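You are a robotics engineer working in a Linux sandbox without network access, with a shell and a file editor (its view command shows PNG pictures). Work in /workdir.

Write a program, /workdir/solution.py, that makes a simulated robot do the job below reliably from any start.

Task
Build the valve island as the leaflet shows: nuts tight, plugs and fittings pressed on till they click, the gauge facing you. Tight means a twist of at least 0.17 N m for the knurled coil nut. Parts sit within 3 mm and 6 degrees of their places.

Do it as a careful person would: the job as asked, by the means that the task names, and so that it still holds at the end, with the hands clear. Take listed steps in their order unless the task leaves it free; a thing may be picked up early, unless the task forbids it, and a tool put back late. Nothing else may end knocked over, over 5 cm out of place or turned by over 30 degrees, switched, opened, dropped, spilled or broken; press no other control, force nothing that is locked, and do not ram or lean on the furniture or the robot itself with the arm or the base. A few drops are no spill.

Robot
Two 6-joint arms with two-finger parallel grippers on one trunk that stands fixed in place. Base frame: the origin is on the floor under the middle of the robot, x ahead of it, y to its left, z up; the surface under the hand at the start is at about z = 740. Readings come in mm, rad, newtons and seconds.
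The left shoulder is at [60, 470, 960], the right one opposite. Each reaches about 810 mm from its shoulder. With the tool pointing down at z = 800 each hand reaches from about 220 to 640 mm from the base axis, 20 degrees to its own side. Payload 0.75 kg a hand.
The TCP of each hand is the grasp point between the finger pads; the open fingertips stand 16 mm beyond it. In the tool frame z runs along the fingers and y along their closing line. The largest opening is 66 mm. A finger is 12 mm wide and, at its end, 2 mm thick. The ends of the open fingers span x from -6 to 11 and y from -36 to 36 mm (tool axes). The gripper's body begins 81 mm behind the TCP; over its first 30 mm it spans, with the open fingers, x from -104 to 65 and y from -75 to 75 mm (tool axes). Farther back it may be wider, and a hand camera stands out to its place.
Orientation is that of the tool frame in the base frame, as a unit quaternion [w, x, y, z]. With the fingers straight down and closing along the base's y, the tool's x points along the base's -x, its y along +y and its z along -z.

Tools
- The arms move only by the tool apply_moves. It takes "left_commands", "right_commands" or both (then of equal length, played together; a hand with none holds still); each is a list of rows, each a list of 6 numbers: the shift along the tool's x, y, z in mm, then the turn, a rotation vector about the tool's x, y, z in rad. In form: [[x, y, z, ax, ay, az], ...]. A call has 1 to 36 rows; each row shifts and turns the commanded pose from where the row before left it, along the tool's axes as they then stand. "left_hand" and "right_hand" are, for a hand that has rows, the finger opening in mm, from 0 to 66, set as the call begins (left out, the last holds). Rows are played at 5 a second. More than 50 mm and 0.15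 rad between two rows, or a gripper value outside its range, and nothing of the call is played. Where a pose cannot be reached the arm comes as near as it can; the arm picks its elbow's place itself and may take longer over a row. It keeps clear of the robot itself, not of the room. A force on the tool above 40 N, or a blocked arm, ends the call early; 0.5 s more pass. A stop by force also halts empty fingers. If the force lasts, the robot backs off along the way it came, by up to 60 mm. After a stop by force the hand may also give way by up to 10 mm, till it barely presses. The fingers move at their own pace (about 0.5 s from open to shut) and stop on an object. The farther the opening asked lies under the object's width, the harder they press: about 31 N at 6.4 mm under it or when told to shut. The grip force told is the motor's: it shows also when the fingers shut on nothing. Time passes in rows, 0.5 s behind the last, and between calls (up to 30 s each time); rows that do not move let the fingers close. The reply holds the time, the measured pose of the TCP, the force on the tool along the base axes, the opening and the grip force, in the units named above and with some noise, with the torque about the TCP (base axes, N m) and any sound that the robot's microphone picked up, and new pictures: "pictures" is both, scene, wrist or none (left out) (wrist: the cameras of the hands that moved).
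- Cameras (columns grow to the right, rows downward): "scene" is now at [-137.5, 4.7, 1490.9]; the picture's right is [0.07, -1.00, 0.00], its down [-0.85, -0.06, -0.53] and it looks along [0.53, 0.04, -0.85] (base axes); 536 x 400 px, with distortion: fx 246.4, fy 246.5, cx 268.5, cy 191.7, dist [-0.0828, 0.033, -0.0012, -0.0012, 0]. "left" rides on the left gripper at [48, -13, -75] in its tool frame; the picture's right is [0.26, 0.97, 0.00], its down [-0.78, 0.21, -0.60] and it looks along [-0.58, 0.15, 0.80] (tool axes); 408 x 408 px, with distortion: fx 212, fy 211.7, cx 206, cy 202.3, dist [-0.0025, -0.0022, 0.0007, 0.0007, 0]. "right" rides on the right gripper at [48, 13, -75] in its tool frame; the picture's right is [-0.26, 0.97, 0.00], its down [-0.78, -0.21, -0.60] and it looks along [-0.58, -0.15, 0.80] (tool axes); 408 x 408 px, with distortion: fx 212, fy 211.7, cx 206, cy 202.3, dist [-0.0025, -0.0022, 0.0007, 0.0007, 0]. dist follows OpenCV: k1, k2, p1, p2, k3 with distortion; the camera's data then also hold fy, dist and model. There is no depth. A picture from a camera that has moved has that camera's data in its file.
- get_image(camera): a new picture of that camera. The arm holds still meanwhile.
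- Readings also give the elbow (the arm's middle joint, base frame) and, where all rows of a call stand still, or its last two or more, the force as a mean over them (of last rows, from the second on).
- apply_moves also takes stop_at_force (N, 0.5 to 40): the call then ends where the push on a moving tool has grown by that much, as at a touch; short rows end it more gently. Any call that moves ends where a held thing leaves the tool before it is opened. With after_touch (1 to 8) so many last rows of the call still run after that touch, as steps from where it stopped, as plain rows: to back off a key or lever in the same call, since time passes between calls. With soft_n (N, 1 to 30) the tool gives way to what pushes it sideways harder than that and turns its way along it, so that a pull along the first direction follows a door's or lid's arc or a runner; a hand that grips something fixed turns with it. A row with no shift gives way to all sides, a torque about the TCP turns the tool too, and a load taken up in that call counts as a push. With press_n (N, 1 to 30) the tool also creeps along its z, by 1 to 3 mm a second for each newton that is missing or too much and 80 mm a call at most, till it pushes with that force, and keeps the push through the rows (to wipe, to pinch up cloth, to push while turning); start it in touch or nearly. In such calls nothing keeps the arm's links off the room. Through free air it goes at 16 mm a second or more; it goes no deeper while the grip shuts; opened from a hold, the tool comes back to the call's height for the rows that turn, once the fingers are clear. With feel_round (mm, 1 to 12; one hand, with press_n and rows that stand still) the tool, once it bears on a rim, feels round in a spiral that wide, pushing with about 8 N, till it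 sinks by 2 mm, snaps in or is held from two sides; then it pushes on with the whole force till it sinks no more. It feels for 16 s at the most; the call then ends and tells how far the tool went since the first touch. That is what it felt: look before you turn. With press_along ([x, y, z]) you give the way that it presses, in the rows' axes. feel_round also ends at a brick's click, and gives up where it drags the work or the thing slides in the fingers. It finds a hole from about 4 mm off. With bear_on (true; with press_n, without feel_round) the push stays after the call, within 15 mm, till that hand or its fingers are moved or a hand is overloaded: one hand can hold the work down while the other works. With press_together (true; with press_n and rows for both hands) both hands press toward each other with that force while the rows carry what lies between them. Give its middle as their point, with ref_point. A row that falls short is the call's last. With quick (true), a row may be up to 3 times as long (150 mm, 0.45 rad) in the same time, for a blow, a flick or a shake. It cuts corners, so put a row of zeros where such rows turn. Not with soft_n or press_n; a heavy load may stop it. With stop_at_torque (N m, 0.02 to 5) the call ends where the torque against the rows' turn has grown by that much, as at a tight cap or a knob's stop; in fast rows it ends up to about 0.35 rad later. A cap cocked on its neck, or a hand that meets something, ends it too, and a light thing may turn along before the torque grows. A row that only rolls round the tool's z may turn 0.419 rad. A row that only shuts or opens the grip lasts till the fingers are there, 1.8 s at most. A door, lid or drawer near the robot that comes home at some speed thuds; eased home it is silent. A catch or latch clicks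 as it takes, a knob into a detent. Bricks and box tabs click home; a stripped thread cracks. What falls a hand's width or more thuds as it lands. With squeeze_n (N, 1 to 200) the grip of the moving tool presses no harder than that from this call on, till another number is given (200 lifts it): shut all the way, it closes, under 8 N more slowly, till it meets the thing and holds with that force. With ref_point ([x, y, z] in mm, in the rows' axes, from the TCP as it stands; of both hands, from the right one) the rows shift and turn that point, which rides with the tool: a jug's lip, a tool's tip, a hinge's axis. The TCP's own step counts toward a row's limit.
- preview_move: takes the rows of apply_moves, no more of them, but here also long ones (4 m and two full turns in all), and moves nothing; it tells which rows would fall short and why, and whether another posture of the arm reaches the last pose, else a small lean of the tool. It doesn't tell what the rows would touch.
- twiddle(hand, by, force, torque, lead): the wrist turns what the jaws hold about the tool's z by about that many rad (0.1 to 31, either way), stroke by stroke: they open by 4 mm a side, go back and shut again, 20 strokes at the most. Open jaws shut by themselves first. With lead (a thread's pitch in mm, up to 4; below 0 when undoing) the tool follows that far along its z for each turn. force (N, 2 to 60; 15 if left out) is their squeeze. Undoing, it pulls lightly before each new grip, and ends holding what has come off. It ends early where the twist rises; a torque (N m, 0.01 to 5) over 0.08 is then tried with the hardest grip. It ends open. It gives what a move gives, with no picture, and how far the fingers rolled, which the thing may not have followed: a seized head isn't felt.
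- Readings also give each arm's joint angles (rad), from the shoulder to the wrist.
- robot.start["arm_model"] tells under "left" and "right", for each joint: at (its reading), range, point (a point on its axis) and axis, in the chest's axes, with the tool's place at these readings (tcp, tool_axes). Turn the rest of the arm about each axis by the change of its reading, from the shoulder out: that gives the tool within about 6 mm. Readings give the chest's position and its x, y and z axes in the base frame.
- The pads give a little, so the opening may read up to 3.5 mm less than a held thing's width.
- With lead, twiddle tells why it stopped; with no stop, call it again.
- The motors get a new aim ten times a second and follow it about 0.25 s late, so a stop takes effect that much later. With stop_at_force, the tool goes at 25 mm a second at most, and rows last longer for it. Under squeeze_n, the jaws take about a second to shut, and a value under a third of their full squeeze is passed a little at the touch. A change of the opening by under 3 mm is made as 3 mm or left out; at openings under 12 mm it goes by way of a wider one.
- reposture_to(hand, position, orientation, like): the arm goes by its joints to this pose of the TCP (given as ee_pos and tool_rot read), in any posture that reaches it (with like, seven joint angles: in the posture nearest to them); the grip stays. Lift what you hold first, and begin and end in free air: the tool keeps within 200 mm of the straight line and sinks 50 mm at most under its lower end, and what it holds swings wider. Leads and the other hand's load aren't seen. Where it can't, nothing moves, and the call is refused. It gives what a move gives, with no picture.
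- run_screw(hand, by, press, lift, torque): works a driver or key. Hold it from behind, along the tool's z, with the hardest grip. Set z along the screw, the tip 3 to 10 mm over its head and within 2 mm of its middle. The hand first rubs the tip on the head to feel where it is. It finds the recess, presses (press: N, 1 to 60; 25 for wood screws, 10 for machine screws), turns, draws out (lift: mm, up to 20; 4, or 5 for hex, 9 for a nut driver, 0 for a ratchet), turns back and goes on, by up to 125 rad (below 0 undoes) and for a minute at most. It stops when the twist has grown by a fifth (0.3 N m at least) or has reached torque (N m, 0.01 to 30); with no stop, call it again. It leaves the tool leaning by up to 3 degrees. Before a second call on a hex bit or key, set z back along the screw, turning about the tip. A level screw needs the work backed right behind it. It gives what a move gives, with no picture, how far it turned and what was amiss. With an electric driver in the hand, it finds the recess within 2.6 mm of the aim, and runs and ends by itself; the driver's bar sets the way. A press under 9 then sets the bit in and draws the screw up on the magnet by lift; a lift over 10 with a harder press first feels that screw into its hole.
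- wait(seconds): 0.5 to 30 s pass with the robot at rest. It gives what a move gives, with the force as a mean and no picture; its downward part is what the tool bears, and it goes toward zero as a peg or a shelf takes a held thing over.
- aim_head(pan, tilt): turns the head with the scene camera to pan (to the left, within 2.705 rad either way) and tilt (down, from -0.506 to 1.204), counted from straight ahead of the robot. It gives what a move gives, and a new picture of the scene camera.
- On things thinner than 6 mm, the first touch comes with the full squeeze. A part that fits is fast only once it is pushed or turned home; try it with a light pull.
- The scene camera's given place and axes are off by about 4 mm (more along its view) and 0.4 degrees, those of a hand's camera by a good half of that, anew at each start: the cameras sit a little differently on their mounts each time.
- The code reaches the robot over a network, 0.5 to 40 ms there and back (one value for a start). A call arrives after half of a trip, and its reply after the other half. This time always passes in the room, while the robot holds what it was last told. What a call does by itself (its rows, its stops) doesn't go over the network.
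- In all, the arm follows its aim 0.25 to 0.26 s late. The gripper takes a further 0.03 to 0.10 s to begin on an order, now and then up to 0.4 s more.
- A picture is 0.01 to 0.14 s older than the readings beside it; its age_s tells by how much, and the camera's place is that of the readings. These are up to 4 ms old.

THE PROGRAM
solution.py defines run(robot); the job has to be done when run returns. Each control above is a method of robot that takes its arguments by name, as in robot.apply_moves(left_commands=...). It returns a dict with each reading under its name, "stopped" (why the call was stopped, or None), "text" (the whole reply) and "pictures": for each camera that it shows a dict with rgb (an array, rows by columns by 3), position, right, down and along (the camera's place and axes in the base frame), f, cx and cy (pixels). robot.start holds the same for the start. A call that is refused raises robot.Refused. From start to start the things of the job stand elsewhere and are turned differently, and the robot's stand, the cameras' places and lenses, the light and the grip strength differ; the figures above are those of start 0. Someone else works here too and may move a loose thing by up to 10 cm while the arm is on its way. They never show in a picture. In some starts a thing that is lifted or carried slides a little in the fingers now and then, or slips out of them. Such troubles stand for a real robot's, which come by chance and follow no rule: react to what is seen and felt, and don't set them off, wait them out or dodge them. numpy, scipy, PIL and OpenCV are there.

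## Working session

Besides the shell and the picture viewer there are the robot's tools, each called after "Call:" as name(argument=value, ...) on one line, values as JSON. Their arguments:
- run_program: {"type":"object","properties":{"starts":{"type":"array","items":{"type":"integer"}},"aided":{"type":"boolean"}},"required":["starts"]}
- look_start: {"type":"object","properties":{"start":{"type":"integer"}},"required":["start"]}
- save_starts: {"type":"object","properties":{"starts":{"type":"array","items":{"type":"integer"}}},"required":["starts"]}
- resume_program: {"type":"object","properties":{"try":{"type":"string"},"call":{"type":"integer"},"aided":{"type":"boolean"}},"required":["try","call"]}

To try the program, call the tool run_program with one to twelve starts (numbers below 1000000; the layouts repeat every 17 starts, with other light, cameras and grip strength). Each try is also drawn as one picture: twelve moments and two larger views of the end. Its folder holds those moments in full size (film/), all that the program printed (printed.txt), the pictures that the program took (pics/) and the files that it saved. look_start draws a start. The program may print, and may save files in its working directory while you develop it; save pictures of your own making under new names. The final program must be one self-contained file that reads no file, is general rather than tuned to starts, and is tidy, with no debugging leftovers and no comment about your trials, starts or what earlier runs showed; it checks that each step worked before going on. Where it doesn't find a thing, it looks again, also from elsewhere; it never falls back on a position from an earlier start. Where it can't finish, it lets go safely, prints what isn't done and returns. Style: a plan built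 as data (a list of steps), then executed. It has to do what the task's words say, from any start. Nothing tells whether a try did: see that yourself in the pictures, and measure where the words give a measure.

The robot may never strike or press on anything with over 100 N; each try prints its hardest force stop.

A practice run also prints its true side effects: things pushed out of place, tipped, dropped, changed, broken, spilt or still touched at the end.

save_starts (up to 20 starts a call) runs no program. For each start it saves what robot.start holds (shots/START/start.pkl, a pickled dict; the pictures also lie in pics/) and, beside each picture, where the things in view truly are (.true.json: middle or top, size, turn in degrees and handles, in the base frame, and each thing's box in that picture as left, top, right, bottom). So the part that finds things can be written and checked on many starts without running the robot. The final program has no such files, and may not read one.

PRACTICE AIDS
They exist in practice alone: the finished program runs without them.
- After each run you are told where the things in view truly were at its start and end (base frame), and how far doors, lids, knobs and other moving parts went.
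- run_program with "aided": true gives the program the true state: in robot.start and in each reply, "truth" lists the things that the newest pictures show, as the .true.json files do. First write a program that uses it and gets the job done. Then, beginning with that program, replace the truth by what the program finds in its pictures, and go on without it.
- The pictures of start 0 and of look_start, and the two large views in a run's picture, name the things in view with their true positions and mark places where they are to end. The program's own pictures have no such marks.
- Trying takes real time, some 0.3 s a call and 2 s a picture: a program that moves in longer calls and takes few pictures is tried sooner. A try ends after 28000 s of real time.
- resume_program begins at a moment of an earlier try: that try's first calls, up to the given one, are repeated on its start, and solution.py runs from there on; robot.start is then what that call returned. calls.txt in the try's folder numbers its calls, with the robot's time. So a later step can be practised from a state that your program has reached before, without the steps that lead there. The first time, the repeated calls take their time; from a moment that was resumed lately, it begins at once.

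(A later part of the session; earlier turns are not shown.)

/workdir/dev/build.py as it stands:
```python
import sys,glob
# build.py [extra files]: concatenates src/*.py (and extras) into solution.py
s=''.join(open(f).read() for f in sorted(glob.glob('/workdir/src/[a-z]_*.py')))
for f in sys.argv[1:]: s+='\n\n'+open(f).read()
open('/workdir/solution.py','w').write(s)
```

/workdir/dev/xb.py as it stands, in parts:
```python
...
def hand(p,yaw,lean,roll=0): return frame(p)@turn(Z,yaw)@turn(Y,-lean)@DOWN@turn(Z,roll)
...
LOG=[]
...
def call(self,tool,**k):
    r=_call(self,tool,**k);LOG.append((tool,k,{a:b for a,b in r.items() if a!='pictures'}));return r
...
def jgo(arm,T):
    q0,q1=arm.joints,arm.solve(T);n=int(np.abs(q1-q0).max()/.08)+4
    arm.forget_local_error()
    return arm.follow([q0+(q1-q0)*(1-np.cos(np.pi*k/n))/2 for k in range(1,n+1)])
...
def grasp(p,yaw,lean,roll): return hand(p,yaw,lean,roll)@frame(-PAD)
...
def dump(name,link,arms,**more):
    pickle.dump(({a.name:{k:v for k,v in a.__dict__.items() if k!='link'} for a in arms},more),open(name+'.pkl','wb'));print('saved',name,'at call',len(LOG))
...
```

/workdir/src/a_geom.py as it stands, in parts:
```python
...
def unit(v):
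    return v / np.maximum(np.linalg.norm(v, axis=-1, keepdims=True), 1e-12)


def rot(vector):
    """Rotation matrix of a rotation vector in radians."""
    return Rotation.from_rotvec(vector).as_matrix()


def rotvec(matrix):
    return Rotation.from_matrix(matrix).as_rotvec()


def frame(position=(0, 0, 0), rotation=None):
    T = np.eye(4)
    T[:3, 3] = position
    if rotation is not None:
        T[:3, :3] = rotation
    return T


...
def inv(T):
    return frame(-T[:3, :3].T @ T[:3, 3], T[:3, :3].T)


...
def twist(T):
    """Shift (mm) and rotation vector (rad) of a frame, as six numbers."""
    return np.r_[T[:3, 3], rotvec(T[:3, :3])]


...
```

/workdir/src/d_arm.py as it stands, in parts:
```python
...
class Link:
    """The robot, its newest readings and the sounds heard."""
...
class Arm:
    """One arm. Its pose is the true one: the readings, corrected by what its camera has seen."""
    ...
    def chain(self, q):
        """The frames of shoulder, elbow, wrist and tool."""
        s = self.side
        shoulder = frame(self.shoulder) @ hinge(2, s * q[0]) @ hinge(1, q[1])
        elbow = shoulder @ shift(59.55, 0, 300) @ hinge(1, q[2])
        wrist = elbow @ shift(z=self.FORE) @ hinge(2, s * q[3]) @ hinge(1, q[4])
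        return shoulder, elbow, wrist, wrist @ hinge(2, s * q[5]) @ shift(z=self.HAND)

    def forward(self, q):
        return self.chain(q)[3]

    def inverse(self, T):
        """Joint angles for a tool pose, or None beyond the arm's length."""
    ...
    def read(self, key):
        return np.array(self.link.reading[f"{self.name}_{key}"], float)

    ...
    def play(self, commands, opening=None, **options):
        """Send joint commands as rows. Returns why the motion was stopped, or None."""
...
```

```bash
cd /workdir; ls runs; cat runs/012_start0/printed.txt
```

```text
002_start1
003_start0
004_start0
005_start0
006_start0
007_start0
008_start0
009_start0
010_start0
011_start0
012_start0
012_start1
012_start2
012_start3
593.0797915650262 [ 0.93  1.09  0.61 -0.9   0.98 -1.88]
still c [0. 0. 0.] p [ 4.52 -3.96 -2.2 ] dc [ 0.  0. -0.  0.  0. -0.] dq [ -7.4  17.  -27.1   4.   14.5 -13.6] F [ -9.4 -12.5   1.4]
still c [0. 0. 0.] p [ 4.53 -3.85 -2.1 ] dc [ 0.  0. -0. -0.  0. -0.] dq [ -7.3  17.3 -27.9   4.1  14.6 -13.6] F [ -8.7 -12.2   0.6]
still c [0. 0. 0.] p [ 4.47 -3.82 -2.13] dc [ 0.  0. -0. -0.  0.  0.] dq [ -7.1  17.6 -28.3   3.9  15.1 -13.6] F [ -7.8 -11.7   1.1]
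still c [0. 0. 0.] p [ 4.46 -3.73 -2.13] dc [ 0.  0. -0. -0.  0.  0.] dq [ -7.1  17.7 -28.4   3.9  14.9 -13.6] F [ -8.2 -11.    1.3]
radial c [-0.15 -0.2  -0.02] p [ 4.55 -3.65 -1.83] dc [ 0.  -1.9  3.8 -1.  -1.2  1.8] dq [ -6.8  17.7 -28.6   1.9  14.6 -13.6] F [-2.3 -3.4  1.6]
radial c [-0.3  -0.4  -0.04] p [ 4.45 -3.55 -1.92] dc [ 0.  -3.7  7.5 -2.1 -2.3  3.7] dq [ -6.7  17.8 -28.5   1.9  14.6 -13.6] F [-2.6 -3.8  1.6]
radial c [-0.45 -0.6  -0.06] p [ 4.15 -3.55 -2.82] dc [ 0.  -5.6 11.2 -3.1 -3.5  5.5] dq [ -6.2  17.9 -25.6  -0.   13.5 -13.6] F [4.1 4.5 1.8]
radial c [-0.6  -0.8  -0.08] p [ 4.13 -3.55 -3.01] dc [ 0.  -7.4 14.9 -4.2 -4.6  7.3] dq [ -5.8  18.4 -25.3  -2.2  13.6 -13.6] F [3.5 4.3 1.5]
radial c [-0.75 -1.   -0.1 ] p [ 4.01 -3.57 -3.22] dc [ 0.  -9.2 18.6 -5.2 -5.8  9. ] dq [ -5.7  18.  -23.9  -2.3  13.1 -13.6] F [3.4 4.1 1.5]
radial c [-0.9  -1.2  -0.11] p [ 3.92 -3.56 -3.32] dc [  0.  -11.   22.2  -6.2  -6.9  10.8] dq [ -5.6  18.  -23.8  -2.3  13.3 -13.6] F [3.9 4.3 1.4]
radial c [-1.05 -1.39 -0.13] p [ 3.06 -4.62 -8.33] dc [  0.  -12.8  25.8  -7.2  -8.   12.6] dq [-5.8 17.8 -9.2 -5.2  8.1 -6.6] F [ 6.   8.6 -0.1]
radial c [-1.2  -1.59 -0.15] p [ 2.97 -4.61 -8.33] dc [  0.  -14.6  29.4  -8.2  -9.1  14.3] dq [-5.6 17.7 -9.1 -5.1  8.4 -6.6] F [6.2 8.4 0.3]
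radial c [-1.35 -1.79 -0.17] p [ 2.86 -4.62 -8.41] dc [  0.  -16.3  32.9  -9.3 -10.2  16.1] dq [-5.6 17.3 -8.3 -4.9  8.3 -6.6] F [ 6.2  7.9 -0.2]
radial c [-1.5  -1.99 -0.19] p [ 2.83 -4.65 -8.41] dc [  0.  -18.1  36.5 -10.3 -11.3  17.8] dq [-5.6 16.8 -7.1 -5.1  7.7 -6.6] F [6.5 8.1 0.2]
radial c [-1.65 -2.19 -0.21] p [ 2.54 -4.94 -9.9 ] dc [  0.  -19.8  40.  -11.3 -12.3  19.5] dq [-5.4 17.3 -3.6 -6.9  6.9 -4.6] F [ 6.9  9.1 -1.4]
radial c [-1.8  -2.39 -0.23] p [  1.85  -5.63 -13.02] dc [  0.  -21.5  43.4 -12.3 -13.4  21.3] dq [-5.3 16.4  7.  -9.   3.   2.4] F [ 7.9 11.5 -1.9]
radial c [-1.95 -2.59 -0.25] p [  1.84  -5.64 -13.02] dc [  0.  -23.2  46.9 -13.2 -14.4  23. ] dq [-5.4 16.1  7.6 -9.1  2.7  2.4] F [ 8.  10.8 -0.8]
radial c [-2.1  -2.79 -0.27] p [  0.99  -6.41 -16.33] dc [  0.  -24.9  50.3 -14.2 -15.5  24.7] dq [ -4.9  16.1  17.3 -11.9   0.5   5.4] F [ 9.7 12.7 -1.9]
radial c [-2.25 -2.99 -0.29] p [  0.98  -6.32 -16.32] dc [  0.  -26.6  53.7 -15.2 -16.5  26.3] dq [ -4.9  16.2  17.1 -11.9   0.2   5.4] F [ 9.7 11.7 -2.1]
radial c [-2.4  -3.19 -0.31] p [  0.85  -6.34 -16.22] dc [  0.1 -28.3  57.1 -16.2 -17.5  28. ] dq [ -4.8  15.2  18.7 -12.   -0.2   7.4] F [ 9.  11.1 -1.4]
radial c [-2.55 -3.39 -0.32] p [  0.86  -6.34 -16.12] dc [  0.1 -29.9  60.4 -17.2 -18.6  29.7] dq [ -4.8  15.   18.7 -12.   -0.2   7.4] F [ 9.8 12.3 -2.1]
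radial c [-2.7  -3.59 -0.34] p [  0.14  -7.46 -19.32] dc [  0.1 -31.6  63.8 -18.2 -19.6  31.3] dq [ -4.9  12.9  32.4 -16.1  -4.6  12.4] F [11.5 14.4 -3.2]
radial c [-2.85 -3.79 -0.36] p [  0.06  -7.44 -19.03] dc [  0.1 -33.2  67.1 -19.1 -20.6  33. ] dq [ -4.7  12.4  32.5 -16.1  -4.1  14.4] F [11.9 14.7 -3. ]
radial c [-3.   -3.99 -0.38] p [  0.05  -7.34 -18.93] dc [  0.1 -34.9  70.4 -20.1 -21.6  34.6] dq [ -4.7  12.4  32.3 -16.1  -4.3  14.4] F [11.9 12.8 -3.5]
radial c [-3.14 -4.18 -0.4 ] p [ -0.33  -7.72 -19.13] dc [  0.1 -36.5  73.6 -21.1 -22.6  36.3] dq [ -4.8   7.5  42.7 -19.1  -8.9  19.4] F [10.5 15.1 -2.7]
radial c [-3.29 -4.38 -0.42] p [ -0.43  -7.83 -19.31] dc [  0.1 -38.1  76.9 -22.  -23.5  37.9] dq [ -4.8   7.2  43.6 -18.8  -8.9  19.4] F [11.5 14.4 -4.1]
radial c [-3.14 -4.18 -0.4 ] p [ -0.45  -7.85 -19.12] dc [  0.1 -36.5  73.6 -21.1 -22.6  36.3] dq [ -4.8   6.4  44.8 -19.   -9.4  19.4] F [10.2 13.9 -2.5]
radial c [-3.   -3.99 -0.38] p [ -0.49  -7.98 -19.01] dc [  0.1 -34.9  70.4 -20.1 -21.6  34.6] dq [ -4.7   6.5  44.2 -19.1  -8.1  19.4] F [ 1.3 -0.2 -2.1]
radial c [-2.85 -3.79 -0.36] p [ -0.29  -7.78 -18.6 ] dc [  0.1 -33.2  67.1 -19.1 -20.6  33. ] dq [ -4.7   6.9  42.4 -19.   -8.1  19.4] F [ 1.5  1.3 -3.9]
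radial c [-2.7  -3.59 -0.34] p [ -0.29  -7.68 -18.31] dc [  0.1 -31.6  63.8 -18.2 -19.6  31.3] dq [ -4.7   6.6  42.2 -19.1  -8.1  19.4] F [ 0.4  0.7 -3.1]
radial c [-2.55 -3.39 -0.32] p [ -0.46  -7.57 -18.12] dc [  0.1 -29.9  60.4 -17.2 -18.6  29.7] dq [ -4.3   6.2  42.4 -19.   -7.8  19.4] F [ 1.3  2.  -2.7]
radial c [-2.4  -3.19 -0.31] p [ -0.47  -7.56 -17.92] dc [  0.1 -28.3  57.1 -16.2 -17.5  28. ] dq [ -4.2   5.9  42.3 -19.2  -7.6  19.4] F [ 1.3  1.2 -2. ]
radial c [-2.25 -2.99 -0.29] p [  0.13  -7.06 -15.22] dc [  0.  -26.6  53.7 -15.2 -16.5  26.3] dq [ -4.1   5.9  35.2 -19.2  -4.7  19.4] F [-3.5 -4.9 -0.9]
radial c [-2.1  -2.79 -0.27] p [  0.05  -6.84 -14.92] dc [  0.  -24.9  50.3 -14.2 -15.5  24.7] dq [ -4.1   5.9  33.6 -17.1  -4.2  17.4] F [-3.7 -4.5 -2.2]
radial c [-1.95 -2.59 -0.25] p [  0.08  -6.91 -14.44] dc [  0.  -23.2  46.9 -13.2 -14.4  23. ] dq [ -4.1   5.2  33.7 -17.1  -3.6  17.4] F [-3.2 -4.5 -1.5]
radial c [-1.8  -2.39 -0.23] p [  0.16  -6.82 -14.01] dc [  0.  -21.5  43.4 -12.3 -13.4  21.3] dq [ -4.2   4.7  33.3 -16.9  -3.8  17.4] F [-5.1 -5.1 -0.2]
radial c [-1.65 -2.19 -0.21] p [  0.33  -6.46 -13.1 ] dc [  0.  -19.8  40.  -11.3 -12.3  19.5] dq [ -4.    5.5  29.2 -15.9  -2.5  16.4] F [-4.9 -7.  -1.3]
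radial c [-1.5  -1.99 -0.19] p [ 0.95 -5.64 -9.93] dc [  0.  -18.1  36.5 -10.3 -11.3  17.8] dq [ -3.9   5.8  19.6 -14.1   0.8  10.4] F [-6.3 -7.3 -0.7]
radial c [-1.35 -1.79 -0.17] p [ 1.66 -4.83 -6.13] dc [  0.  -16.3  32.9  -9.3 -10.2  16.1] dq [ -4.    6.    7.8 -10.    5.    5.4] F [ -7.4 -10.3   0.2]
radial c [-1.2  -1.59 -0.15] p [ 1.66 -4.73 -5.93] dc [  0.  -14.6  29.4  -8.2  -9.1  14.3] dq [ -3.9   5.8   7.7 -10.1   4.9   3.4] F [ -7.2 -10.2   0. ]
radial c [-1.05 -1.39 -0.13] p [ 1.66 -4.73 -5.93] dc [  0.  -12.8  25.8  -7.2  -8.   12.6] dq [ -3.9   5.8   7.7 -10.1   4.9   3.4] F [-7.2 -9.2  1.4]
radial c [-0.9  -1.2  -0.11] p [ 2.14 -4.06 -3.32] dc [  0.  -11.   22.2  -6.2  -6.9  10.8] dq [-3.7  6.3 -0.4 -9.   7.5  0.4] F [ -9.  -12.3   0.4]
radial c [-0.75 -1.   -0.1 ] p [ 2.16 -3.94 -3.21] dc [ 0.  -9.2 18.6 -5.2 -5.8  9. ] dq [-3.6  6.8 -1.8 -8.8  7.9  0.4] F [ -8.8 -12.2   0.8]
radial c [-0.6  -0.8  -0.08] p [ 2.07 -3.93 -3.22] dc [ 0.  -7.4 14.9 -4.2 -4.6  7.3] dq [-3.8  6.5 -1.8 -6.9  8.1  0.4] F [ -8.5 -12.1   0.6]
radial c [-0.45 -0.6  -0.06] p [ 2.14 -3.85 -3.21] dc [ 0.  -5.6 11.2 -3.1 -3.5  5.5] dq [-3.8  6.7 -2.1 -7.   7.6  0.4] F [ -8.3 -10.9   1.5]
radial c [-0.3  -0.4  -0.04] p [ 3.01 -2.59 -2.21] dc [ 0.  -3.7  7.5 -2.1 -2.3  3.7] dq [ -3.6  15.4 -21.8  -3.1  12.8  -9.6] F [-7.  -9.   0.7]
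radial c [-0.15 -0.2  -0.02] p [ 2.92 -2.58 -2.31] dc [ 0.  -1.9  3.8 -1.  -1.2  1.8] dq [ -3.5  15.5 -21.6  -3.   13.   -9.6] F [-0.5 -0.9  0.8]
radial c [0. 0. 0.] p [ 3.12 -2.27 -1.72] dc [ 0.  0. -0.  0.  0. -0.] dq [ -3.5  18.  -28.9  -0.1  16.1 -11.6] F [ -9.8 -12.9   1.2]
z c [ 0.   0.  -1.5] p [ 3.31 -1.98 -3.42] dc [ 0.   1.6  1.8 -1.9 -2.1  3.3] dq [ -3.5  22.9 -33.1  -0.2  15.8 -13.6] F [ -9.2 -12.6   1.9]
z c [ 0.  0. -3.] p [ 3.33 -1.47 -3.42] dc [ 0.   3.3  3.5 -3.8 -4.2  6.6] dq [ -3.4  22.9 -32.8  -0.1  13.2 -13.6] F [-1.8 -2.3  1.7]
z c [ 0.   0.  -4.5] p [ 3.05 -1.65 -5.93] dc [ 0.   5.   5.2 -5.6 -6.3  9.8] dq [ -3.2  26.5 -32.7  -0.1  13.5 -13.6] F [-6.  -7.2  1.2]
z c [ 0.  0. -6.] p [ 3.38 -1.13 -5.63] dc [ 0.   6.8  6.8 -7.5 -8.3 13.1] dq [ -3.2  26.6 -32.3  -3.   10.   -9.6] F [-1.9 -3.8  1.9]
z c [ 0.   0.  -7.5] p [ 3.47 -1.14 -5.62] dc [  0.    8.5   8.3  -9.4 -10.3  16.3] dq [ -3.   26.9 -32.3  -4.9   9.8  -6.6] F [ 0.1 -0.2  2.8]
z c [ 0.  0. -9.] p [ 3.31 -1.3  -8.41] dc [  0.   10.3   9.8 -11.2 -12.3  19.5] dq [ -3.2  27.4 -24.   -9.1   3.6   0.4] F [1.1 1.7 1.8]
z c [  0.    0.  -10.5] p [  2.99  -1.82 -13.13] dc [  0.   12.2  11.2 -13.1 -14.3  22.7] dq [ -3.3  33.7 -23.1  -8.9   3.3   0.4] F [-4.3 -5.8  2.1]
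z c [  0.   0. -12.] p [  3.18  -1.52 -12.93] dc [  0.   14.   12.6 -14.9 -16.3  25.8] dq [ -3.4  33.8 -23.1 -10.    1.2   3.4] F [-1.5 -0.9  1.5]
z c [  0.    0.  -13.5] p [  2.97  -1.24 -13.73] dc [  0.   15.9  13.9 -16.8 -18.2  28.9] dq [ -3.   35.3 -23.6 -10.    0.8   3.4] F [-4.4 -5.2  3.9]
z c [  0.   0. -15.] p [  3.12  -0.99 -14.21] dc [  0.   17.9  15.1 -18.6 -20.1  32.1] dq [ -2.9  36.5 -23.7 -12.   -1.1   7.4] F [-2.4 -3.8  2. ]
z c [  0.    0.  -16.5] p [  3.31  -0.71 -14.93] dc [  0.   19.8  16.3 -20.4 -22.   35.2] dq [ -2.9  36.9 -20.8 -15.8  -5.5  12.4] F [-2.4 -3.9  3.5]
z c [  0.   0. -18.] p [  3.17  -0.74 -16.72] dc [  0.   21.8  17.4 -22.2 -23.8  38.2] dq [ -2.9  39.6 -20.9 -15.8  -6.1  12.4] F [-1.3 -3.8  2.6]
z c [  0.    0.  -19.5] p [  3.35  -0.47 -16.51] dc [  0.   23.8  18.4 -24.  -25.7  41.3] dq [ -2.9  39.7 -21.2 -16.8  -7.7  17.4] F [0.5 0.1 2.5]
z c [  0.   0. -21.] p [  3.44  -0.67 -19.81] dc [  0.   25.9  19.4 -25.8 -27.5  44.3] dq [ -3.1  45.  -21.1 -18.8  -9.7  21.4] F [0.5 0.3 1.5]
z c [  0.    0.  -22.5] p [  3.56  -0.55 -20.32] dc [  0.   27.9  20.4 -27.6 -29.3  47.3] dq [ -3.1  45.9 -20.5 -21.  -11.4  21.4] F [-1.6 -2.4  2.6]
z c [  0.   0. -24.] p [  3.5   -0.52 -21.63] dc [  0.   30.   21.3 -29.4 -31.1  50.3] dq [ -2.9  47.8 -19.9 -22.8 -12.6  24.4] F [-1.  -1.3  1.8]
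z c [  0.    0.  -25.5] p [  3.47  -0.74 -23.31] dc [  0.   32.2  22.1 -31.2 -32.8  53.3] dq [ -3.   50.2 -19.5 -23.7 -13.1  26.4] F [-0.3 -2.2  2.1]
z c [  0.   0. -27.] p [  3.47  -0.55 -24.62] dc [  0.   34.3  22.9 -33.  -34.6  56.2] dq [ -2.7  53.  -20.3 -25.9 -14.3  30.4] F [-1.2 -1.4  3.1]
z c [  0.    0.  -25.5] p [  3.46  -0.55 -24.82] dc [  0.   32.2  22.1 -31.2 -32.8  53.3] dq [ -2.7  53.3 -20.2 -25.9 -14.4  30.4] F [-1.2 -3.8  1.3]
z c [  0.   0. -24.] p [  3.47  -0.65 -24.92] dc [  0.   30.   21.3 -29.4 -31.1  50.3] dq [ -2.8  53.3 -20.1 -25.8 -14.2  30.4] F [-2.4 -2.7  1.2]
z c [  0.    0.  -22.5] p [  3.39  -0.93 -25.12] dc [  0.   27.9  20.4 -27.6 -29.3  47.3] dq [ -2.8  53.4 -19.8 -25.8 -12.9  30.4] F [-1.9 -1.8  0.3]
z c [  0.   0. -21.] p [  3.48  -1.03 -25.12] dc [  0.   25.9  19.4 -25.8 -27.5  44.3] dq [ -3.   53.4 -19.8 -25.8 -12.9  30.4] F [ 1.8  3.  -0.2]
z c [  0.    0.  -19.5] p [  3.31  -1.11 -25.43] dc [  0.   23.8  18.4 -24.  -25.7  41.3] dq [ -3.   53.3 -19.5 -23.8 -12.5  30.4] F [ 3.5  5.1 -1. ]
z c [  0.   0. -18.] p [  3.06  -1.36 -25.92] dc [  0.   21.8  17.4 -22.2 -23.8  38.2] dq [ -2.8  53.3 -18.3 -23.9 -11.5  28.4] F [ 4.7  7.2 -1. ]
z c [  0.    0.  -16.5] p [  2.65  -1.77 -25.61] dc [  0.   19.8  16.3 -20.4 -22.   35.2] dq [ -2.8  53.8 -23.1 -16.8  -4.7  16.4] F [-1.4 -1.4 -0.9]
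z c [  0.   0. -15.] p [  2.62  -1.79 -25.61] dc [  0.   17.9  15.1 -18.6 -20.1  32.1] dq [ -2.8  53.2 -21.9 -17.   -5.3  16.4] F [ 2.9  4.3 -1. ]
z c [  0.    0.  -13.5] p [  2.62  -1.79 -25.51] dc [  0.   15.9  13.9 -16.8 -18.2  28.9] dq [ -2.8  53.1 -21.9 -17.   -5.2  16.4] F [ 2.3  2.6 -1.8]
z c [  0.   0. -12.] p [  2.28  -2.13 -25.8 ] dc [  0.   14.   12.6 -14.9 -16.3  25.8] dq [ -2.7  53.2 -22.6 -14.1  -2.1  12.4] F [ 1.4  3.1 -2.6]
z c [  0.    0.  -10.5] p [  2.29  -2.22 -25.71] dc [  0.   12.2  11.2 -13.1 -14.3  22.7] dq [ -2.8  52.9 -22.5 -14.1  -1.8  12.4] F [ 7.   9.7 -2.4]
z c [ 0.  0. -9.] p [  1.7   -3.32 -26.23] dc [  0.   10.3   9.8 -11.2 -12.3  19.5] dq [ -2.7  52.7 -22.9  -9.8   5.3   5.4] F [-2.  -2.6 -3.2]
z c [ 0.   0.  -7.5] p [  1.96  -3.05 -24.71] dc [  0.    8.5   8.3  -9.4 -10.3  16.3] dq [ -3.1  52.1 -26.8  -6.8   6.7   0.4] F [ 9.1 12.7 -3.4]
z c [ 0.  0. -6.] p [  1.87  -3.04 -24.81] dc [ 0.   6.8  6.8 -7.5 -8.3 13.1] dq [ -2.9  52.1 -26.6  -6.7   6.9   0.4] F [ 7.9 11.1 -3.8]
z c [ 0.   0.  -4.5] p [  1.87  -3.15 -24.61] dc [ 0.   5.   5.2 -5.6 -6.3  9.8] dq [ -2.9  51.9 -26.8  -6.8   7.7   0.4] F [ 7.3  9.7 -4.1]
z c [ 0.  0. -3.] p [  1.74  -3.24 -23.41] dc [ 0.   3.3  3.5 -3.8 -4.2  6.6] dq [ -2.5  50.  -26.8  -7.    9.8  -1.6] F [ 6.5  9.5 -4.9]
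z c [ 0.   0.  -1.5] p [  1.39  -3.78 -23.7 ] dc [ 0.   1.6  1.8 -1.9 -2.1  3.3] dq [ -2.6  50.  -27.6  -3.2  13.8  -6.6] F [ 0.2 -0.4 -4.2]
z c [0. 0. 0.] p [  1.22  -3.76 -23.61] dc [ 0.  0. -0.  0.  0. -0.] dq [ -2.5  49.5 -27.5  -2.1  14.3 -11.6] F [ 1.2  1.6 -4.9]
tang c [ 0.8 -0.6  0. ] p [  1.24  -3.64 -23.22] dc [-1.7 -0.1  0.1  0.5 -1.4 -1.2] dq [ -2.4  49.4 -28.3  -2.1  14.7 -11.6] F [ 0.9  1.4 -4. ]
tang c [ 1.6 -1.2  0. ] p [  1.16  -3.72 -22.73] dc [-3.4 -0.1  0.2  0.9 -2.7 -2.4] dq [ -2.6  48.1 -28.   -0.1  15.3 -13.6] F [ 2.5  3.8 -4.1]
tang c [ 2.4 -1.8  0. ] p [  1.16  -3.62 -22.53] dc [-5.1 -0.1  0.2  1.4 -4.  -3.7] dq [ -2.5  47.9 -28.2  -0.1  15.2 -15.6] F [ 2.7  3.4 -4.5]
tang c [ 3.2 -2.4  0. ] p [  1.39  -3.13 -22.23] dc [-6.8 -0.1  0.2  1.9 -5.4 -4.9] dq [ -2.8  47.7 -28.2   0.1  12.1 -16.6] F [ 3.   4.7 -4.2]
tang c [ 4. -3.  0.] p [  1.85  -3.25 -21.63] dc [-8.5 -0.1  0.2  2.4 -6.7 -6.2] dq [ -3.5  47.3 -28.9  -0.2  11.5 -16.6] F [ 4.7  7.6 -3.8]
tang c [ 4.8 -3.6  0. ] p [  2.22  -3.57 -21.21] dc [-10.2  -0.1   0.2   2.9  -8.   -7.5] dq [ -4.2  46.5 -28.6  -0.1  11.2 -16.6] F [ 3.   5.2 -3.7]
tang c [ 5.6  -4.21  0.  ] p [  3.67  -3.82 -18.44] dc [-11.9  -0.1   0.2   3.4  -9.3  -8.8] dq [ -6.9  42.3 -28.5   1.9   7.1 -18.6] F [ 6.3  9.4 -3.3]
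tang c [ 6.4  -4.81  0.  ] p [  4.8   -4.68 -18.32] dc [-13.6  -0.    0.1   3.9 -10.6 -10.1] dq [ -9.4  42.4 -29.4   3.6   5.9 -22.6] F [ 3.8  3.2 -2.7]
tang c [ 7.19 -5.41  0.  ] p [  5.82  -5.77 -18.03] dc [-15.3   0.   -0.    4.5 -11.9 -11.5] dq [-11.6  42.  -29.4   3.7   6.  -22.6] F [ 4.4  7.5 -2.7]
tang c [ 7.99 -6.01  0.  ] p [  5.99  -5.89 -17.81] dc [-17.    0.1  -0.2   5.  -13.1 -12.8] dq [-11.9  41.4 -29.    3.8   5.6 -22.6] F [ 3.7  6.7 -3.7]
tang c [ 8.79 -6.61  0.  ] p [  6.54  -6.46 -17.61] dc [-18.7   0.2  -0.3   5.5 -14.4 -14.2] dq [-13.2  41.6 -30.3   5.1   6.4 -27.6] F [-2.2 -2.6 -2.8]
tang c [ 9.59 -7.21  0.  ] p [  7.54  -7.16 -17.52] dc [-20.4   0.2  -0.5   6.1 -15.7 -15.5] dq [-15.5  41.3 -30.4   7.    4.4 -29.6] F [-1.3  0.2 -2.8]
tang c [ 8.79 -6.61  0.  ] p [  7.64  -7.16 -17.22] dc [-18.7   0.2  -0.3   5.5 -14.4 -14.2] dq [-15.6  41.  -30.6   6.9   4.4 -29.6] F [-2.4 -2.5 -2.3]
tang c [ 7.99 -6.01  0.  ] p [  7.72  -7.08 -17.02] dc [-17.    0.1  -0.2   5.  -13.1 -12.8] dq [-15.6  40.9 -31.    6.8   4.  -29.6] F [ 6.5  8.3 -2.4]
tang c [ 7.19 -5.41  0.  ] p [  7.75  -7.25 -16.83] dc [-15.3   0.   -0.    4.5 -11.9 -11.5] dq [-15.7  40.5 -30.7   6.8   4.6 -29.6] F [ 2.1  3.  -3. ]
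tang c [ 6.4  -4.81  0.  ] p [  7.74  -7.56 -16.73] dc [-13.6  -0.    0.1   3.9 -10.6 -10.1] dq [-15.8  40.4 -31.    6.8   6.4 -29.6] F [ 2.2  3.3 -2.5]
tang c [ 5.6  -4.21  0.  ] p [  7.77  -7.53 -16.53] dc [-11.9  -0.1   0.2   3.4  -9.3  -8.8] dq [-15.7  40.7 -32.2   7.    7.1 -29.6] F [ 2.4  2.4 -1.9]
tang c [ 4.8 -3.6  0. ] p [  7.63  -7.67 -16.51] dc [-10.2  -0.1   0.2   2.9  -8.   -7.5] dq [-15.4  39.9 -30.2   5.1   7.2 -27.6] F [ 5.4  6.4 -1.7]
tang c [ 4. -3.  0.] p [  7.65  -7.75 -16.41] dc [-8.5 -0.1  0.2  2.4 -6.7 -6.2] dq [-15.4  39.7 -30.1   5.1   7.5 -27.6] F [ 5.9  6.7 -2.6]
tang c [ 3.2 -2.4  0. ] p [  6.93  -7.16 -15.92] dc [-6.8 -0.1  0.2  1.9 -5.4 -4.9] dq [-13.8  39.1 -30.6   4.9   9.3 -25.6] F [ 5.4  5.9 -1.9]
tang c [ 2.4 -1.8  0. ] p [  6.62  -6.75 -15.62] dc [-5.1 -0.1  0.2  1.4 -4.  -3.7] dq [-12.9  39.  -30.7   3.7   9.5 -22.6] F [ 6.4  8.  -2.1]
tang c [ 1.6 -1.2  0. ] p [  5.26  -5.75 -15.53] dc [-3.4 -0.1  0.2  0.9 -2.7 -2.4] dq [-10.2  38.6 -30.6   4.   11.6 -22.6] F [ 4.3  4.7 -3. ]
tang c [ 0.8 -0.6  0. ] p [  5.18  -5.73 -15.44] dc [-1.7 -0.1  0.1  0.5 -1.4 -1.2] dq [-10.1  38.3 -30.5   4.   12.  -22.6] F [ 3.8  4.7 -2.1]
tang c [0. 0. 0.] p [  3.64  -4.65 -15.31] dc [ 0.  0. -0.  0.  0. -0.] dq [ -7.   37.8 -30.1   4.   14.5 -22.6] F [ 2.7  3.2 -1.6]
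kick c [-0.22 -1.19  1.84] p [  3.14  -5.06 -16.81] dc [ -0.9 -10.2  14.   -1.8  -3.1   3. ] dq [ -6.5  37.6 -25.3   2.   14.3 -16.6] F [10.9 14.  -3.6]
back c [ 0. -0.  0.] p [  3.66  -4.94 -15.32] dc [-0. -0.  0. -0. -0.  0.] dq [ -6.6  37.4 -28.1   0.1  14.8 -16.6] F [-3.5 -4.3 -1.9]
wiggle c [ 0. -0.  0.] p [  0.78  -2.   -14.34] dc [-0. -0.  0. -0. -0.  0.] dq [ -0.6  36.5 -30.    1.9  17.6 -16.6] F [-0.3 -0.5 -1.4]
kick c [-0.28 -2.4   1.01] p [ -0.19  -2.67 -18.61] dc [ -2.  -16.6  29.6  -6.6  -9.5  11. ] dq [-0.7 32.7 -9.6 -3.2  7.1 -9.6] F [10.6 14.5 -3. ]
back c [ 0. -0.  0.] p [  0.78  -2.01 -12.83] dc [-0. -0.  0. -0. -0.  0.] dq [ -0.3  32.2 -24.8  -2.   15.5  -9.6] F [-4.1 -5.2 -2.2]
wiggle c [ 0. -0.  0.] p [  0.98  -1.7  -11.23] dc [-0. -0.  0. -0. -0.  0.] dq [ -0.6  31.9 -29.8   1.9  17.6 -18.6] F [-2.8 -2.8 -0.7]
kick c [ 3.31  2.04 -2.19] p [ 3.63  2.25 -4.41] dc [ -2.4  31.7 -55.6  13.6  13.  -24.6] dq [ -0.6  48.8 -81.2  11.9  27.5 -34.6] F [ -9.5 -12.8   1.6]
back c [ 0. -0.  0.] p [  1.14  -1.13 -17.61] dc [-0. -0.  0. -0. -0.  0.] dq [ -0.7  47.  -40.7   4.   17.  -20.6] F [10.4 12.9 -3.1]
wiggle c [ 0. -0.  0.] p [ 1.8  -0.81 -9.94] dc [-0. -0.  0. -0. -0.  0.] dq [ -1.2  35.1 -39.3   4.   17.3 -22.6] F [ 6.5  9.7 -1. ]
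kick c [-4.4  -2.67  0.05] p [ -1.81  -5.93 -19.23] dc [  3.3 -33.8  66.9 -19.5 -17.5  34.6] dq [ -0.8  12.6  32.8 -16.9  -2.   16.4] F [10.9 14.8 -4.1]
back c [ 0. -0.  0.] p [ 1.63 -1.28 -2.82] dc [-0. -0.  0. -0. -0.  0.] dq [ -1.1  14.8 -18.9  -3.1  11.1  -6.6] F [ -9.  -12.5   1.8]
wiggle c [ 0. -0.  0.] p [ 1.97 -2.02 -9.13] dc [-0. -0.  0. -0. -0.  0.] dq [ -2.1  30.  -31.9   2.   17.3 -20.6] F [-5.3 -7.3 -0.6]
kick c [-7.57 -1.45 -3.81] p [ -3.09  -5.79 -22.84] dc [  8.9 -35.1  82.4 -29.2 -21.6  52.8] dq [  1.4  14.5  41.3 -23.9  -5.2  30.4] F [10.4 14.3 -3.3]
back c [-0.  0.  0.] p [ 0.98  0.47 -2.13] dc [-0. -0.  0. -0. -0.  0.] dq [  1.5  19.8 -30.2  -2.   15.1 -13.6] F [ -9.1 -12.4   1.9]
wiggle c [-0.  0.  0.] p [ 2.44 -0.66 -6.52] dc [ 0. -0.  0. -0. -0.  0.] dq [ -1.6  31.9 -42.6   3.9  18.4 -22.6] F [0.5 1.3 1. ]
kick c [-2.8  -2.43 -1.03] p [ -0.15  -4.74 -20.73] dc [  1.4 -24.9  52.8 -16.  -16.   28.1] dq [ -2.3  26.6   9.4 -10.2   0.8   3.4] F [11.3 14.8 -3.7]
back c [-0. -0.  0.] p [ 2.32 -1.57 -6.71] dc [-0. -0.  0. -0. -0.  0.] dq [ -2.   27.4 -32.6  -0.1  16.2 -13.6] F [-8.5 -9.8 -0.5]
wiggle c [-0. -0.  0.] p [ 2.49 -0.41 -7.23] dc [-0. -0.  0. -0. -0.  0.] dq [ -1.6  33.8 -43.9   4.   17.5 -22.6] F [3.9 6.6 1. ]
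kick c [ 0.64  2.33 -0.46] p [ 3.98  0.88 -3.51] dc [  1.5  18.4 -34.9   8.5  11.4 -14.7] dq [ -1.8  44.8 -76.5  11.2  29.4 -32.6] F [ -9.3 -12.6   2.3]
back c [0. 0. 0.] p [  2.56  -0.04 -11.32] dc [-0. -0.  0. -0. -0.  0.] dq [ -1.7  44.3 -53.2   7.   18.8 -27.6] F [ 7.2 10.2 -1.3]
wiggle c [-0.  0.  0.] p [  1.94  -1.75 -13.53] dc [ 0. -0.  0. -0. -0.  0.] dq [ -2.   40.5 -39.8   3.8  18.5 -20.6] F [-0.5 -2.7 -2.1]
kick c [ 3.5  -2.79  0.98] p [  3.24  -2.16 -13.23] dc [-7.6 -2.2  1.   2.8 -5.2 -6.8] dq [ -4.4  40.4 -40.    3.8  14.3 -22.6] F [ 0.4  0.9 -1.1]
back c [0. 0. 0.] p [  3.34  -2.45 -13.11] dc [-0. -0.  0. -0. -0.  0.] dq [ -4.7  39.7 -39.1   4.1  14.6 -22.6] F [-2.  -4.2 -1.4]
wiggle c [-0.  0.  0.] p [  2.38  -1.84 -12.32] dc [ 0. -0.  0. -0. -0.  0.] dq [ -2.7  39.6 -41.8   5.3  18.9 -23.6] F [-2.  -2.4 -0.5]
```

```bash
cd /workdir; cat > dev/x5.py <<'E'
def run(robot):
    link=Link(robot);L,R=Arm(link,'left'),Arm(link,'right')
    out=open('out.txt','w')
    def step(d,tag):
        C=R.forward(R.command);N=frame(C[:3,3]+d[:3],rot(d[3:])@C[:3,:3])
        link.call('apply_moves',right_commands=[twist(inv(C)@N).tolist()])
        R.command=R.inverse(N)
        print(tag,N[:3,3].round(2),(rotvec(N[:3,:3]@C0[:3,:3].T)*1000).round(1),'dc %.1f dq %.1f F %.1f'%((R.command-c0)[2]*1000,(R.joints-c0)[2]*1000,R.read('ft_force')@u),file=out)
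    try:
        jgo(L,hand((400,300,1000),0,0))
        T=grasp((587,2,885),0,54,180);jgo(R,T)
        w=R.chain(R.joints)[2][:3,3]-R.shoulder;u=unit(w)
        C0=R.forward(R.command);c0=R.command
        for ax,s,n in ((0,.125,12),(1,.125,12),(4,.001,10)):
            for sg in [-1]*n+[1]*2*n+[-1]*n: step(np.eye(6)[ax]*s*sg,'xyzabc'[ax])
    finally: pickle.dump(LOG,open('log.pkl','wb'));out.close()
E
python dev/build.py dev/xb.py dev/x5.py
```

```text
(no output)
```

Call:
run_program(starts=[0])

```text
start 0: the program ran to its end; ended at 109 s after 139 calls; force stops 0; side effects: none; picture: runs/013_start0/film.png
truly, at the start (base frame, mm): blue valve middle [379.0, 102.0, 753.0], turned -88.0 degrees; solenoid coil middle [624.0, 258.0, 755.0], turned -58.0 degrees; green valve middle [394.0, 237.0, 753.0], turned -106.0 degrees; solenoid coil middle [471.0, 71.0, 755.0], turned -78.0 degrees; red valve middle [377.0, 147.0, 753.0], turned -90.0 degrees; solenoid coil middle [585.0, 139.0, 755.0], turned -113.0 degrees; knurled coil nut middle [397.0, -220.0, 748.0], turned 121.0 degrees; coil plug middle [464.0, -199.0, 754.0], turned -125.0 degrees; knurled coil nut middle [477.0, -314.0, 748.0], turned 72.0 degrees; coil plug middle [527.0, -311.0, 754.0], turned -113.0 degrees; knurled coil nut middle [445.0, -249.0, 748.0], turned 88.0 degrees; coil plug middle [499.0, -247.0, 754.0], turned -75.0 degrees; bronze silencer middle [605.0, -250.0, 770.0], turned -68.0 degrees; bronze silencer middle [631.0, -315.0, 770.0], turned -68.0 degrees; stem elbow middle [660.0, -235.0, 765.0], turned -68.0 degrees; pressure gauge middle [683.0, -294.0, 778.0], turned -68.0 degrees
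truly, at the end (base frame, mm): blue valve middle [379.0, 102.0, 753.0], turned -88.0 degrees; solenoid coil middle [624.0, 258.0, 755.0], turned -58.0 degrees; green valve middle [394.0, 237.0, 753.0], turned -106.0 degrees; solenoid coil middle [471.0, 71.0, 755.0], turned -78.0 degrees; red valve middle [377.0, 147.0, 753.0], turned -90.0 degrees; solenoid coil middle [585.0, 139.0, 755.0], turned -113.0 degrees; knurled coil nut middle [397.0, -220.0, 748.0], turned 121.0 degrees; coil plug middle [464.0, -199.0, 754.0], turned -125.0 degrees; knurled coil nut middle [445.0, -249.0, 748.0], turned 88.0 degrees; bronze silencer middle [605.0, -250.0, 770.0], turned -68.0 degrees; bronze silencer middle [631.0, -315.0, 770.0], turned -68.0 degrees; stem elbow middle [660.0, -235.0, 765.0], turned -68.0 degrees; pressure gauge middle [683.0, -294.0, 778.0], turned -68.0 degrees; valve island leaflet middle [843.0, 79.0, 873.0], turned -81.0 degrees; white star segment middle [483.0, 423.0, 746.0], turned -86.0 degrees; fittings block middle [644.0, -272.0, 749.0], turned -68.0 degrees
```

```bash
cd /workdir; sed 's/  */ /g; s/\[ *-*0\. *-*0\. *-*0\.\]//' runs/013_start0/out.txt | paste - - | cut -c1-170
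```

```text
x [572.93 6.55 891.12]  dc 1.1 dq -20.4 F -14.8	x [572.81 6.55 891.12]  dc 2.2 dq -21.1 F -14.3
x [572.68 6.55 891.12]  dc 3.4 dq -20.6 F 4.4	x [572.56 6.55 891.12]  dc 4.5 dq -20.4 F 4.3
x [572.43 6.55 891.12]  dc 5.6 dq -20.2 F 3.1	x [572.31 6.55 891.12]  dc 6.7 dq -20.4 F -3.6
x [572.18 6.55 891.12]  dc 7.8 dq -20.2 F -3.6	x [572.06 6.55 891.12]  dc 8.9 dq -20.2 F -3.4
x [571.93 6.55 891.12]  dc 10.0 dq -20.3 F -3.1	x [571.81 6.55 891.12]  dc 11.1 dq -20.1 F -3.4
x [571.68 6.55 891.12]  dc 12.2 dq -20.3 F -2.9	x [571.56 6.55 891.12]  dc 13.3 dq -20.1 F -3.1
x [571.68 6.55 891.12]  dc 12.2 dq -20.1 F -2.3	x [571.81 6.55 891.12]  dc 11.1 dq -20.1 F -3.5
x [571.93 6.55 891.12]  dc 10.0 dq -20.3 F -2.2	x [572.06 6.55 891.12]  dc 8.9 dq -20.3 F -2.6
x [572.18 6.55 891.12]  dc 7.8 dq -20.3 F -2.3	x [572.31 6.55 891.12]  dc 6.7 dq -20.3 F -2.8
x [572.43 6.55 891.12]  dc 5.6 dq -20.3 F -3.2	x [572.56 6.55 891.12]  dc 4.5 dq -20.2 F -3.7
x [572.68 6.55 891.12]  dc 3.4 dq -20.2 F -3.3	x [572.81 6.55 891.12]  dc 2.2 dq -20.2 F -3.1
x [572.93 6.55 891.12]  dc 1.1 dq -20.2 F -2.5	x [573.06 6.55 891.12]  dc -0.0 dq -21.3 F -15.2
x [573.18 6.55 891.12]  dc -1.1 dq -22.8 F -14.8	x [573.31 6.55 891.12]  dc -2.3 dq -23.4 F -13.6
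x [573.43 6.55 891.12]  dc -3.4 dq -23.5 F -13.9	x [573.56 6.55 891.12]  dc -4.5 dq -24.1 F -12.7
x [573.68 6.55 891.12]  dc -5.7 dq -24.3 F -12.3	x [573.81 6.55 891.12]  dc -6.8 dq -25.5 F -5.2
x [573.93 6.55 891.12]  dc -8.0 dq -25.6 F -5.4	x [574.06 6.55 891.12]  dc -9.1 dq -25.0 F -4.7
x [574.18 6.55 891.12]  dc -10.3 dq -28.3 F -15.1	x [574.31 6.55 891.12]  dc -11.4 dq -29.0 F -15.6
x [574.43 6.55 891.12]  dc -12.6 dq -29.1 F -14.7	x [574.56 6.55 891.12]  dc -13.7 dq -29.2 F -13.7
x [574.43 6.55 891.12]  dc -12.6 dq -29.2 F -13.5	x [574.31 6.55 891.12]  dc -11.4 dq -30.6 F -12.6
x [574.18 6.55 891.12]  dc -10.3 dq -30.6 F -12.2	x [574.06 6.55 891.12]  dc -9.1 dq -30.5 F -15.3
x [573.93 6.55 891.12]  dc -8.0 dq -30.6 F -13.5	x [573.81 6.55 891.12]  dc -6.8 dq -30.6 F -13.4
x [573.68 6.55 891.12]  dc -5.7 dq -32.6 F -13.5	x [573.56 6.55 891.12]  dc -4.5 dq -32.6 F -12.4
x [573.43 6.55 891.12]  dc -3.4 dq -32.6 F -11.3	x [573.31 6.55 891.12]  dc -2.3 dq -32.7 F -11.6
x [573.18 6.55 891.12]  dc -1.1 dq -32.7 F -10.6	x [573.06 6.55 891.12]  dc -0.0 dq -34.0 F -10.5
y [573.06 6.43 891.12]  dc 1.5 dq -34.0 F -10.5	y [573.06 6.3 891.12]  dc 3.0 dq -34.0 F -10.4
y [573.06 6.18 891.12]  dc 4.5 dq -34.0 F 2.9	y [573.06 6.05 891.12]  dc 6.0 dq -32.6 F 2.4
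y [573.06 5.93 891.12]  dc 7.5 dq -32.6 F 2.8	y [573.06 5.8 891.12]  dc 9.0 dq -20.8 F 5.8
y [573.06 5.68 891.12]  dc 10.5 dq -20.8 F 0.4	y [573.06 5.55 891.12]  dc 12.0 dq -21.0 F -0.1
y [573.06 5.43 891.12]  dc 13.5 dq -21.0 F 0.2	y [573.06 5.3 891.12]  dc 14.9 dq -20.8 F -0.3
y [573.06 5.18 891.12]  dc 16.4 dq -14.8 F 11.3	y [573.06 5.05 891.12]  dc 17.9 dq -14.5 F 10.0
y [573.06 5.18 891.12]  dc 16.4 dq -14.5 F 9.8	y [573.06 5.3 891.12]  dc 14.9 dq -14.4 F 9.3
y [573.06 5.43 891.12]  dc 13.5 dq -14.4 F 9.5	y [573.06 5.55 891.12]  dc 12.0 dq -13.5 F 8.4
y [573.06 5.68 891.12]  dc 10.5 dq -14.5 F -6.7	y [573.06 5.8 891.12]  dc 9.0 dq -14.5 F -6.9
y [573.06 5.93 891.12]  dc 7.5 dq -14.6 F -6.6	y [573.06 6.05 891.12]  dc 6.0 dq -14.9 F -5.5
y [573.06 6.18 891.12]  dc 4.5 dq -14.9 F -5.0	y [573.06 6.3 891.12]  dc 3.0 dq -16.3 F -5.5
y [573.06 6.43 891.12]  dc 1.5 dq -16.3 F -5.3	y [573.06 6.55 891.12]  dc -0.0 dq -23.3 F -13.4
y [573.06 6.68 891.12]  dc -1.5 dq -24.7 F -12.6	y [573.06 6.8 891.12]  dc -3.1 dq -24.9 F -12.6
y [573.06 6.93 891.12]  dc -4.6 dq -25.0 F -12.6	y [573.06 7.05 891.12]  dc -6.1 dq -25.0 F -12.1
y [573.06 7.18 891.12]  dc -7.7 dq -26.4 F -11.0	y [573.06 7.3 891.12]  dc -9.2 dq -26.4 F -9.9
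y [573.06 7.43 891.12]  dc -10.8 dq -26.5 F -8.7	y [573.06 7.55 891.12]  dc -12.3 dq -30.5 F -14.5
y [573.06 7.68 891.12]  dc -13.9 dq -30.8 F -14.3	y [573.06 7.8 891.12]  dc -15.5 dq -32.1 F -12.8
y [573.06 7.93 891.12]  dc -17.1 dq -32.3 F -12.2	y [573.06 8.05 891.12]  dc -18.7 dq -34.2 F -15.5
y [573.06 7.93 891.12]  dc -17.1 dq -34.2 F -15.1	y [573.06 7.8 891.12]  dc -15.5 dq -34.3 F -14.7
y [573.06 7.68 891.12]  dc -13.9 dq -34.4 F -14.5	y [573.06 7.55 891.12]  dc -12.3 dq -35.1 F -5.5
y [573.06 7.43 891.12]  dc -10.8 dq -34.9 F -4.8	y [573.06 7.3 891.12]  dc -9.2 dq -34.9 F -6.6
y [573.06 7.18 891.12]  dc -7.7 dq -35.0 F -5.1	y [573.06 7.05 891.12]  dc -6.1 dq -35.0 F -4.7
y [573.06 6.93 891.12]  dc -4.6 dq -35.6 F -5.2	y [573.06 6.8 891.12]  dc -3.1 dq -35.6 F -5.3
y [573.06 6.68 891.12]  dc -1.5 dq -35.7 F -5.7	y [573.06 6.55 891.12]  dc -0.0 dq -35.7 F -5.5
b [573.06 6.55 891.12] [ 0. -1. -0.] dc 1.2 dq -35.7 F -4.4	b [573.06 6.55 891.12] [ 0. -2. -0.] dc 2.5 dq -32.4 F 7.3
b [573.06 6.55 891.12] [ 0. -3. -0.] dc 3.7 dq -32.3 F 6.2	b [573.06 6.55 891.12] [ 0. -4. -0.] dc 4.9 dq -32.1 F 5.9
b [573.06 6.55 891.12] [ 0. -5. -0.] dc 6.1 dq -32.1 F 6.1	b [573.06 6.55 891.12] [ 0. -6. -0.] dc 7.4 dq -32.1 F 5.3
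b [573.06 6.55 891.12] [ 0. -7. -0.] dc 8.6 dq -31.9 F 5.7	b [573.06 6.55 891.12] [ 0. -8. -0.] dc 9.8 dq -21.7 F 8.5
b [573.06 6.55 891.12] [ 0. -9. -0.] dc 11.0 dq -20.3 F 9.2	b [573.06 6.55 891.12] [ 0. -10. 0.] dc 12.2 dq -20.3 F 8.3
b [573.06 6.55 891.12] [ 0. -9. 0.] dc 11.0 dq -20.1 F 7.4	b [573.06 6.55 891.12] [ 0. -8. -0.] dc 9.8 dq -20.1 F 7.5
b [573.06 6.55 891.12] [ 0. -7. 0.] dc 8.6 dq -18.8 F 8.7	b [573.06 6.55 891.12] [ 0. -6. -0.] dc 7.4 dq -18.5 F 0.4
b [573.06 6.55 891.12] [ 0. -5. -0.] dc 6.1 dq -18.6 F -0.6	b [573.06 6.55 891.12] [ 0. -4. -0.] dc 4.9 dq -18.6 F -0.2
b [573.06 6.55 891.12] [ 0. -3. -0.] dc 3.7 dq -18.6 F -0.8	b [573.06 6.55 891.12] [ 0. -2. 0.] dc 2.5 dq -18.7 F 0.8
b [573.06 6.55 891.12] [ 0. -1. 0.] dc 1.2 dq -18.7 F -0.3	b [573.06 6.55 891.12]  dc -0.0 dq -20.0 F -0.7
b [573.06 6.55 891.12] [0. 1. 0.] dc -1.2 dq -20.0 F 0.1	b [573.06 6.55 891.12] [0. 2. 0.] dc -2.5 dq -19.8 F -11.0
b [573.06 6.55 891.12] [0. 3. 0.] dc -3.8 dq -20.7 F -11.6	b [573.06 6.55 891.12] [0. 4. 0.] dc -5.0 dq -39.3 F -15.8
b [573.06 6.55 891.12] [0. 5. 0.] dc -6.3 dq -39.5 F 2.5	b [573.06 6.55 891.12] [0. 6. 0.] dc -7.6 dq -39.5 F 2.6
b [573.06 6.55 891.12] [0. 7. 0.] dc -8.8 dq -39.4 F 2.3	b [573.06 6.55 891.12] [0. 8. 0.] dc -10.1 dq -39.3 F 1.1
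b [573.06 6.55 891.12] [0. 9. 0.] dc -11.4 dq -39.1 F 2.2	b [573.06 6.55 891.12] [ 0. 10. 0.] dc -12.7 dq -39.0 F -10.2
b [573.06 6.55 891.12] [0. 9. 0.] dc -11.4 dq -39.4 F -9.8	b [573.06 6.55 891.12] [0. 8. 0.] dc -10.1 dq -39.4 F -8.3
b [573.06 6.55 891.12] [0. 7. 0.] dc -8.8 dq -39.4 F -8.4	b [573.06 6.55 891.12] [0. 6. 0.] dc -7.6 dq -40.7 F -7.6
b [573.06 6.55 891.12] [0. 5. 0.] dc -6.3 dq -40.7 F -7.7	b [573.06 6.55 891.12] [0. 4. 0.] dc -5.0 dq -40.7 F -7.4
b [573.06 6.55 891.12] [0. 3. 0.] dc -3.8 dq -40.7 F -7.3	b [573.06 6.55 891.12] [0. 2. 0.] dc -2.5 dq -41.3 F -6.7
b [573.06 6.55 891.12] [0. 1. 0.] dc -1.2 dq -32.0 F 9.9	b [573.06 6.55 891.12]  dc -0.0 dq -31.9 F 9.2
```

```bash
cd /workdir; cat > dev/x5.py <<'E'
def run(robot):
    link=Link(robot);L,R=Arm(link,'left'),Arm(link,'right')
    data=[];rng=np.random.default_rng(1)
    def sync(a,q):
        T=a.forward(q);x,y,z,w=Rotation.from_matrix(T[:3,:3]).as_quat()
        t=link.reading['t']
        r=link.call('reposture_to',hand=a.name,position=T[:3,3].tolist(),orientation=[w,x,y,z],like=np.insert(q,2,0).tolist())
        a.command=q;print('sync',r['t']-t,((a.joints-q)*1000).round(1),[l for l in r['text'].splitlines() if not l.startswith(('left','right','chest','head','t:'))])
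    try:
        for a in (L,R):
            q=a.joints;a.play([q]);print('still',((a.joints-q)*1000).round(1))
            sync(a,a.joints)
        jgo(L,hand((400,330,1000),0,0))
        for a in (R,L):
            s=a.side
            for k in range(14):
                while True:
                    T=grasp((rng.uniform(380,600),-s*rng.uniform(0,330),rng.uniform(900,930)),s*rng.uniform(-20,30),rng.uniform(0,50),rng.choice([0,180]) if k<4 else 180);q=a.inverse(T)
                    if q is not None and q[2]>.62 and q[4]>.3 and abs(q[5])<2.9 and abs(q[3])<2 and abs(q[5]-a.command[5])<(4 if k<5 else 2): break
                jgo(a,T)
                for j in range(2):
                    d=rng.choice([-1,1],6)*np.array([.025,.04,.04,.03,.03,.04])
                    for sg in (1,-1):
                        a.play([q-sg*d*.6,q-sg*d*.3,q,q+sg*d*.3,q+sg*d*.6]);data.append((a.name,a.command,a.joints,np.sign(sg*d),a.read('ft_force'),a.read('moment')))
            jgo(a,hand((400,-s*330,1000),0,0))
            sync(a,a.inverse(hand((420,-s*350,1000),0,10)))
    finally: pickle.dump(LOG,open('log.pkl','wb'));pickle.dump(data,open('data.pkl','wb'))
E
python dev/build.py dev/xb.py dev/x5.py
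```

```text
(no output)
```

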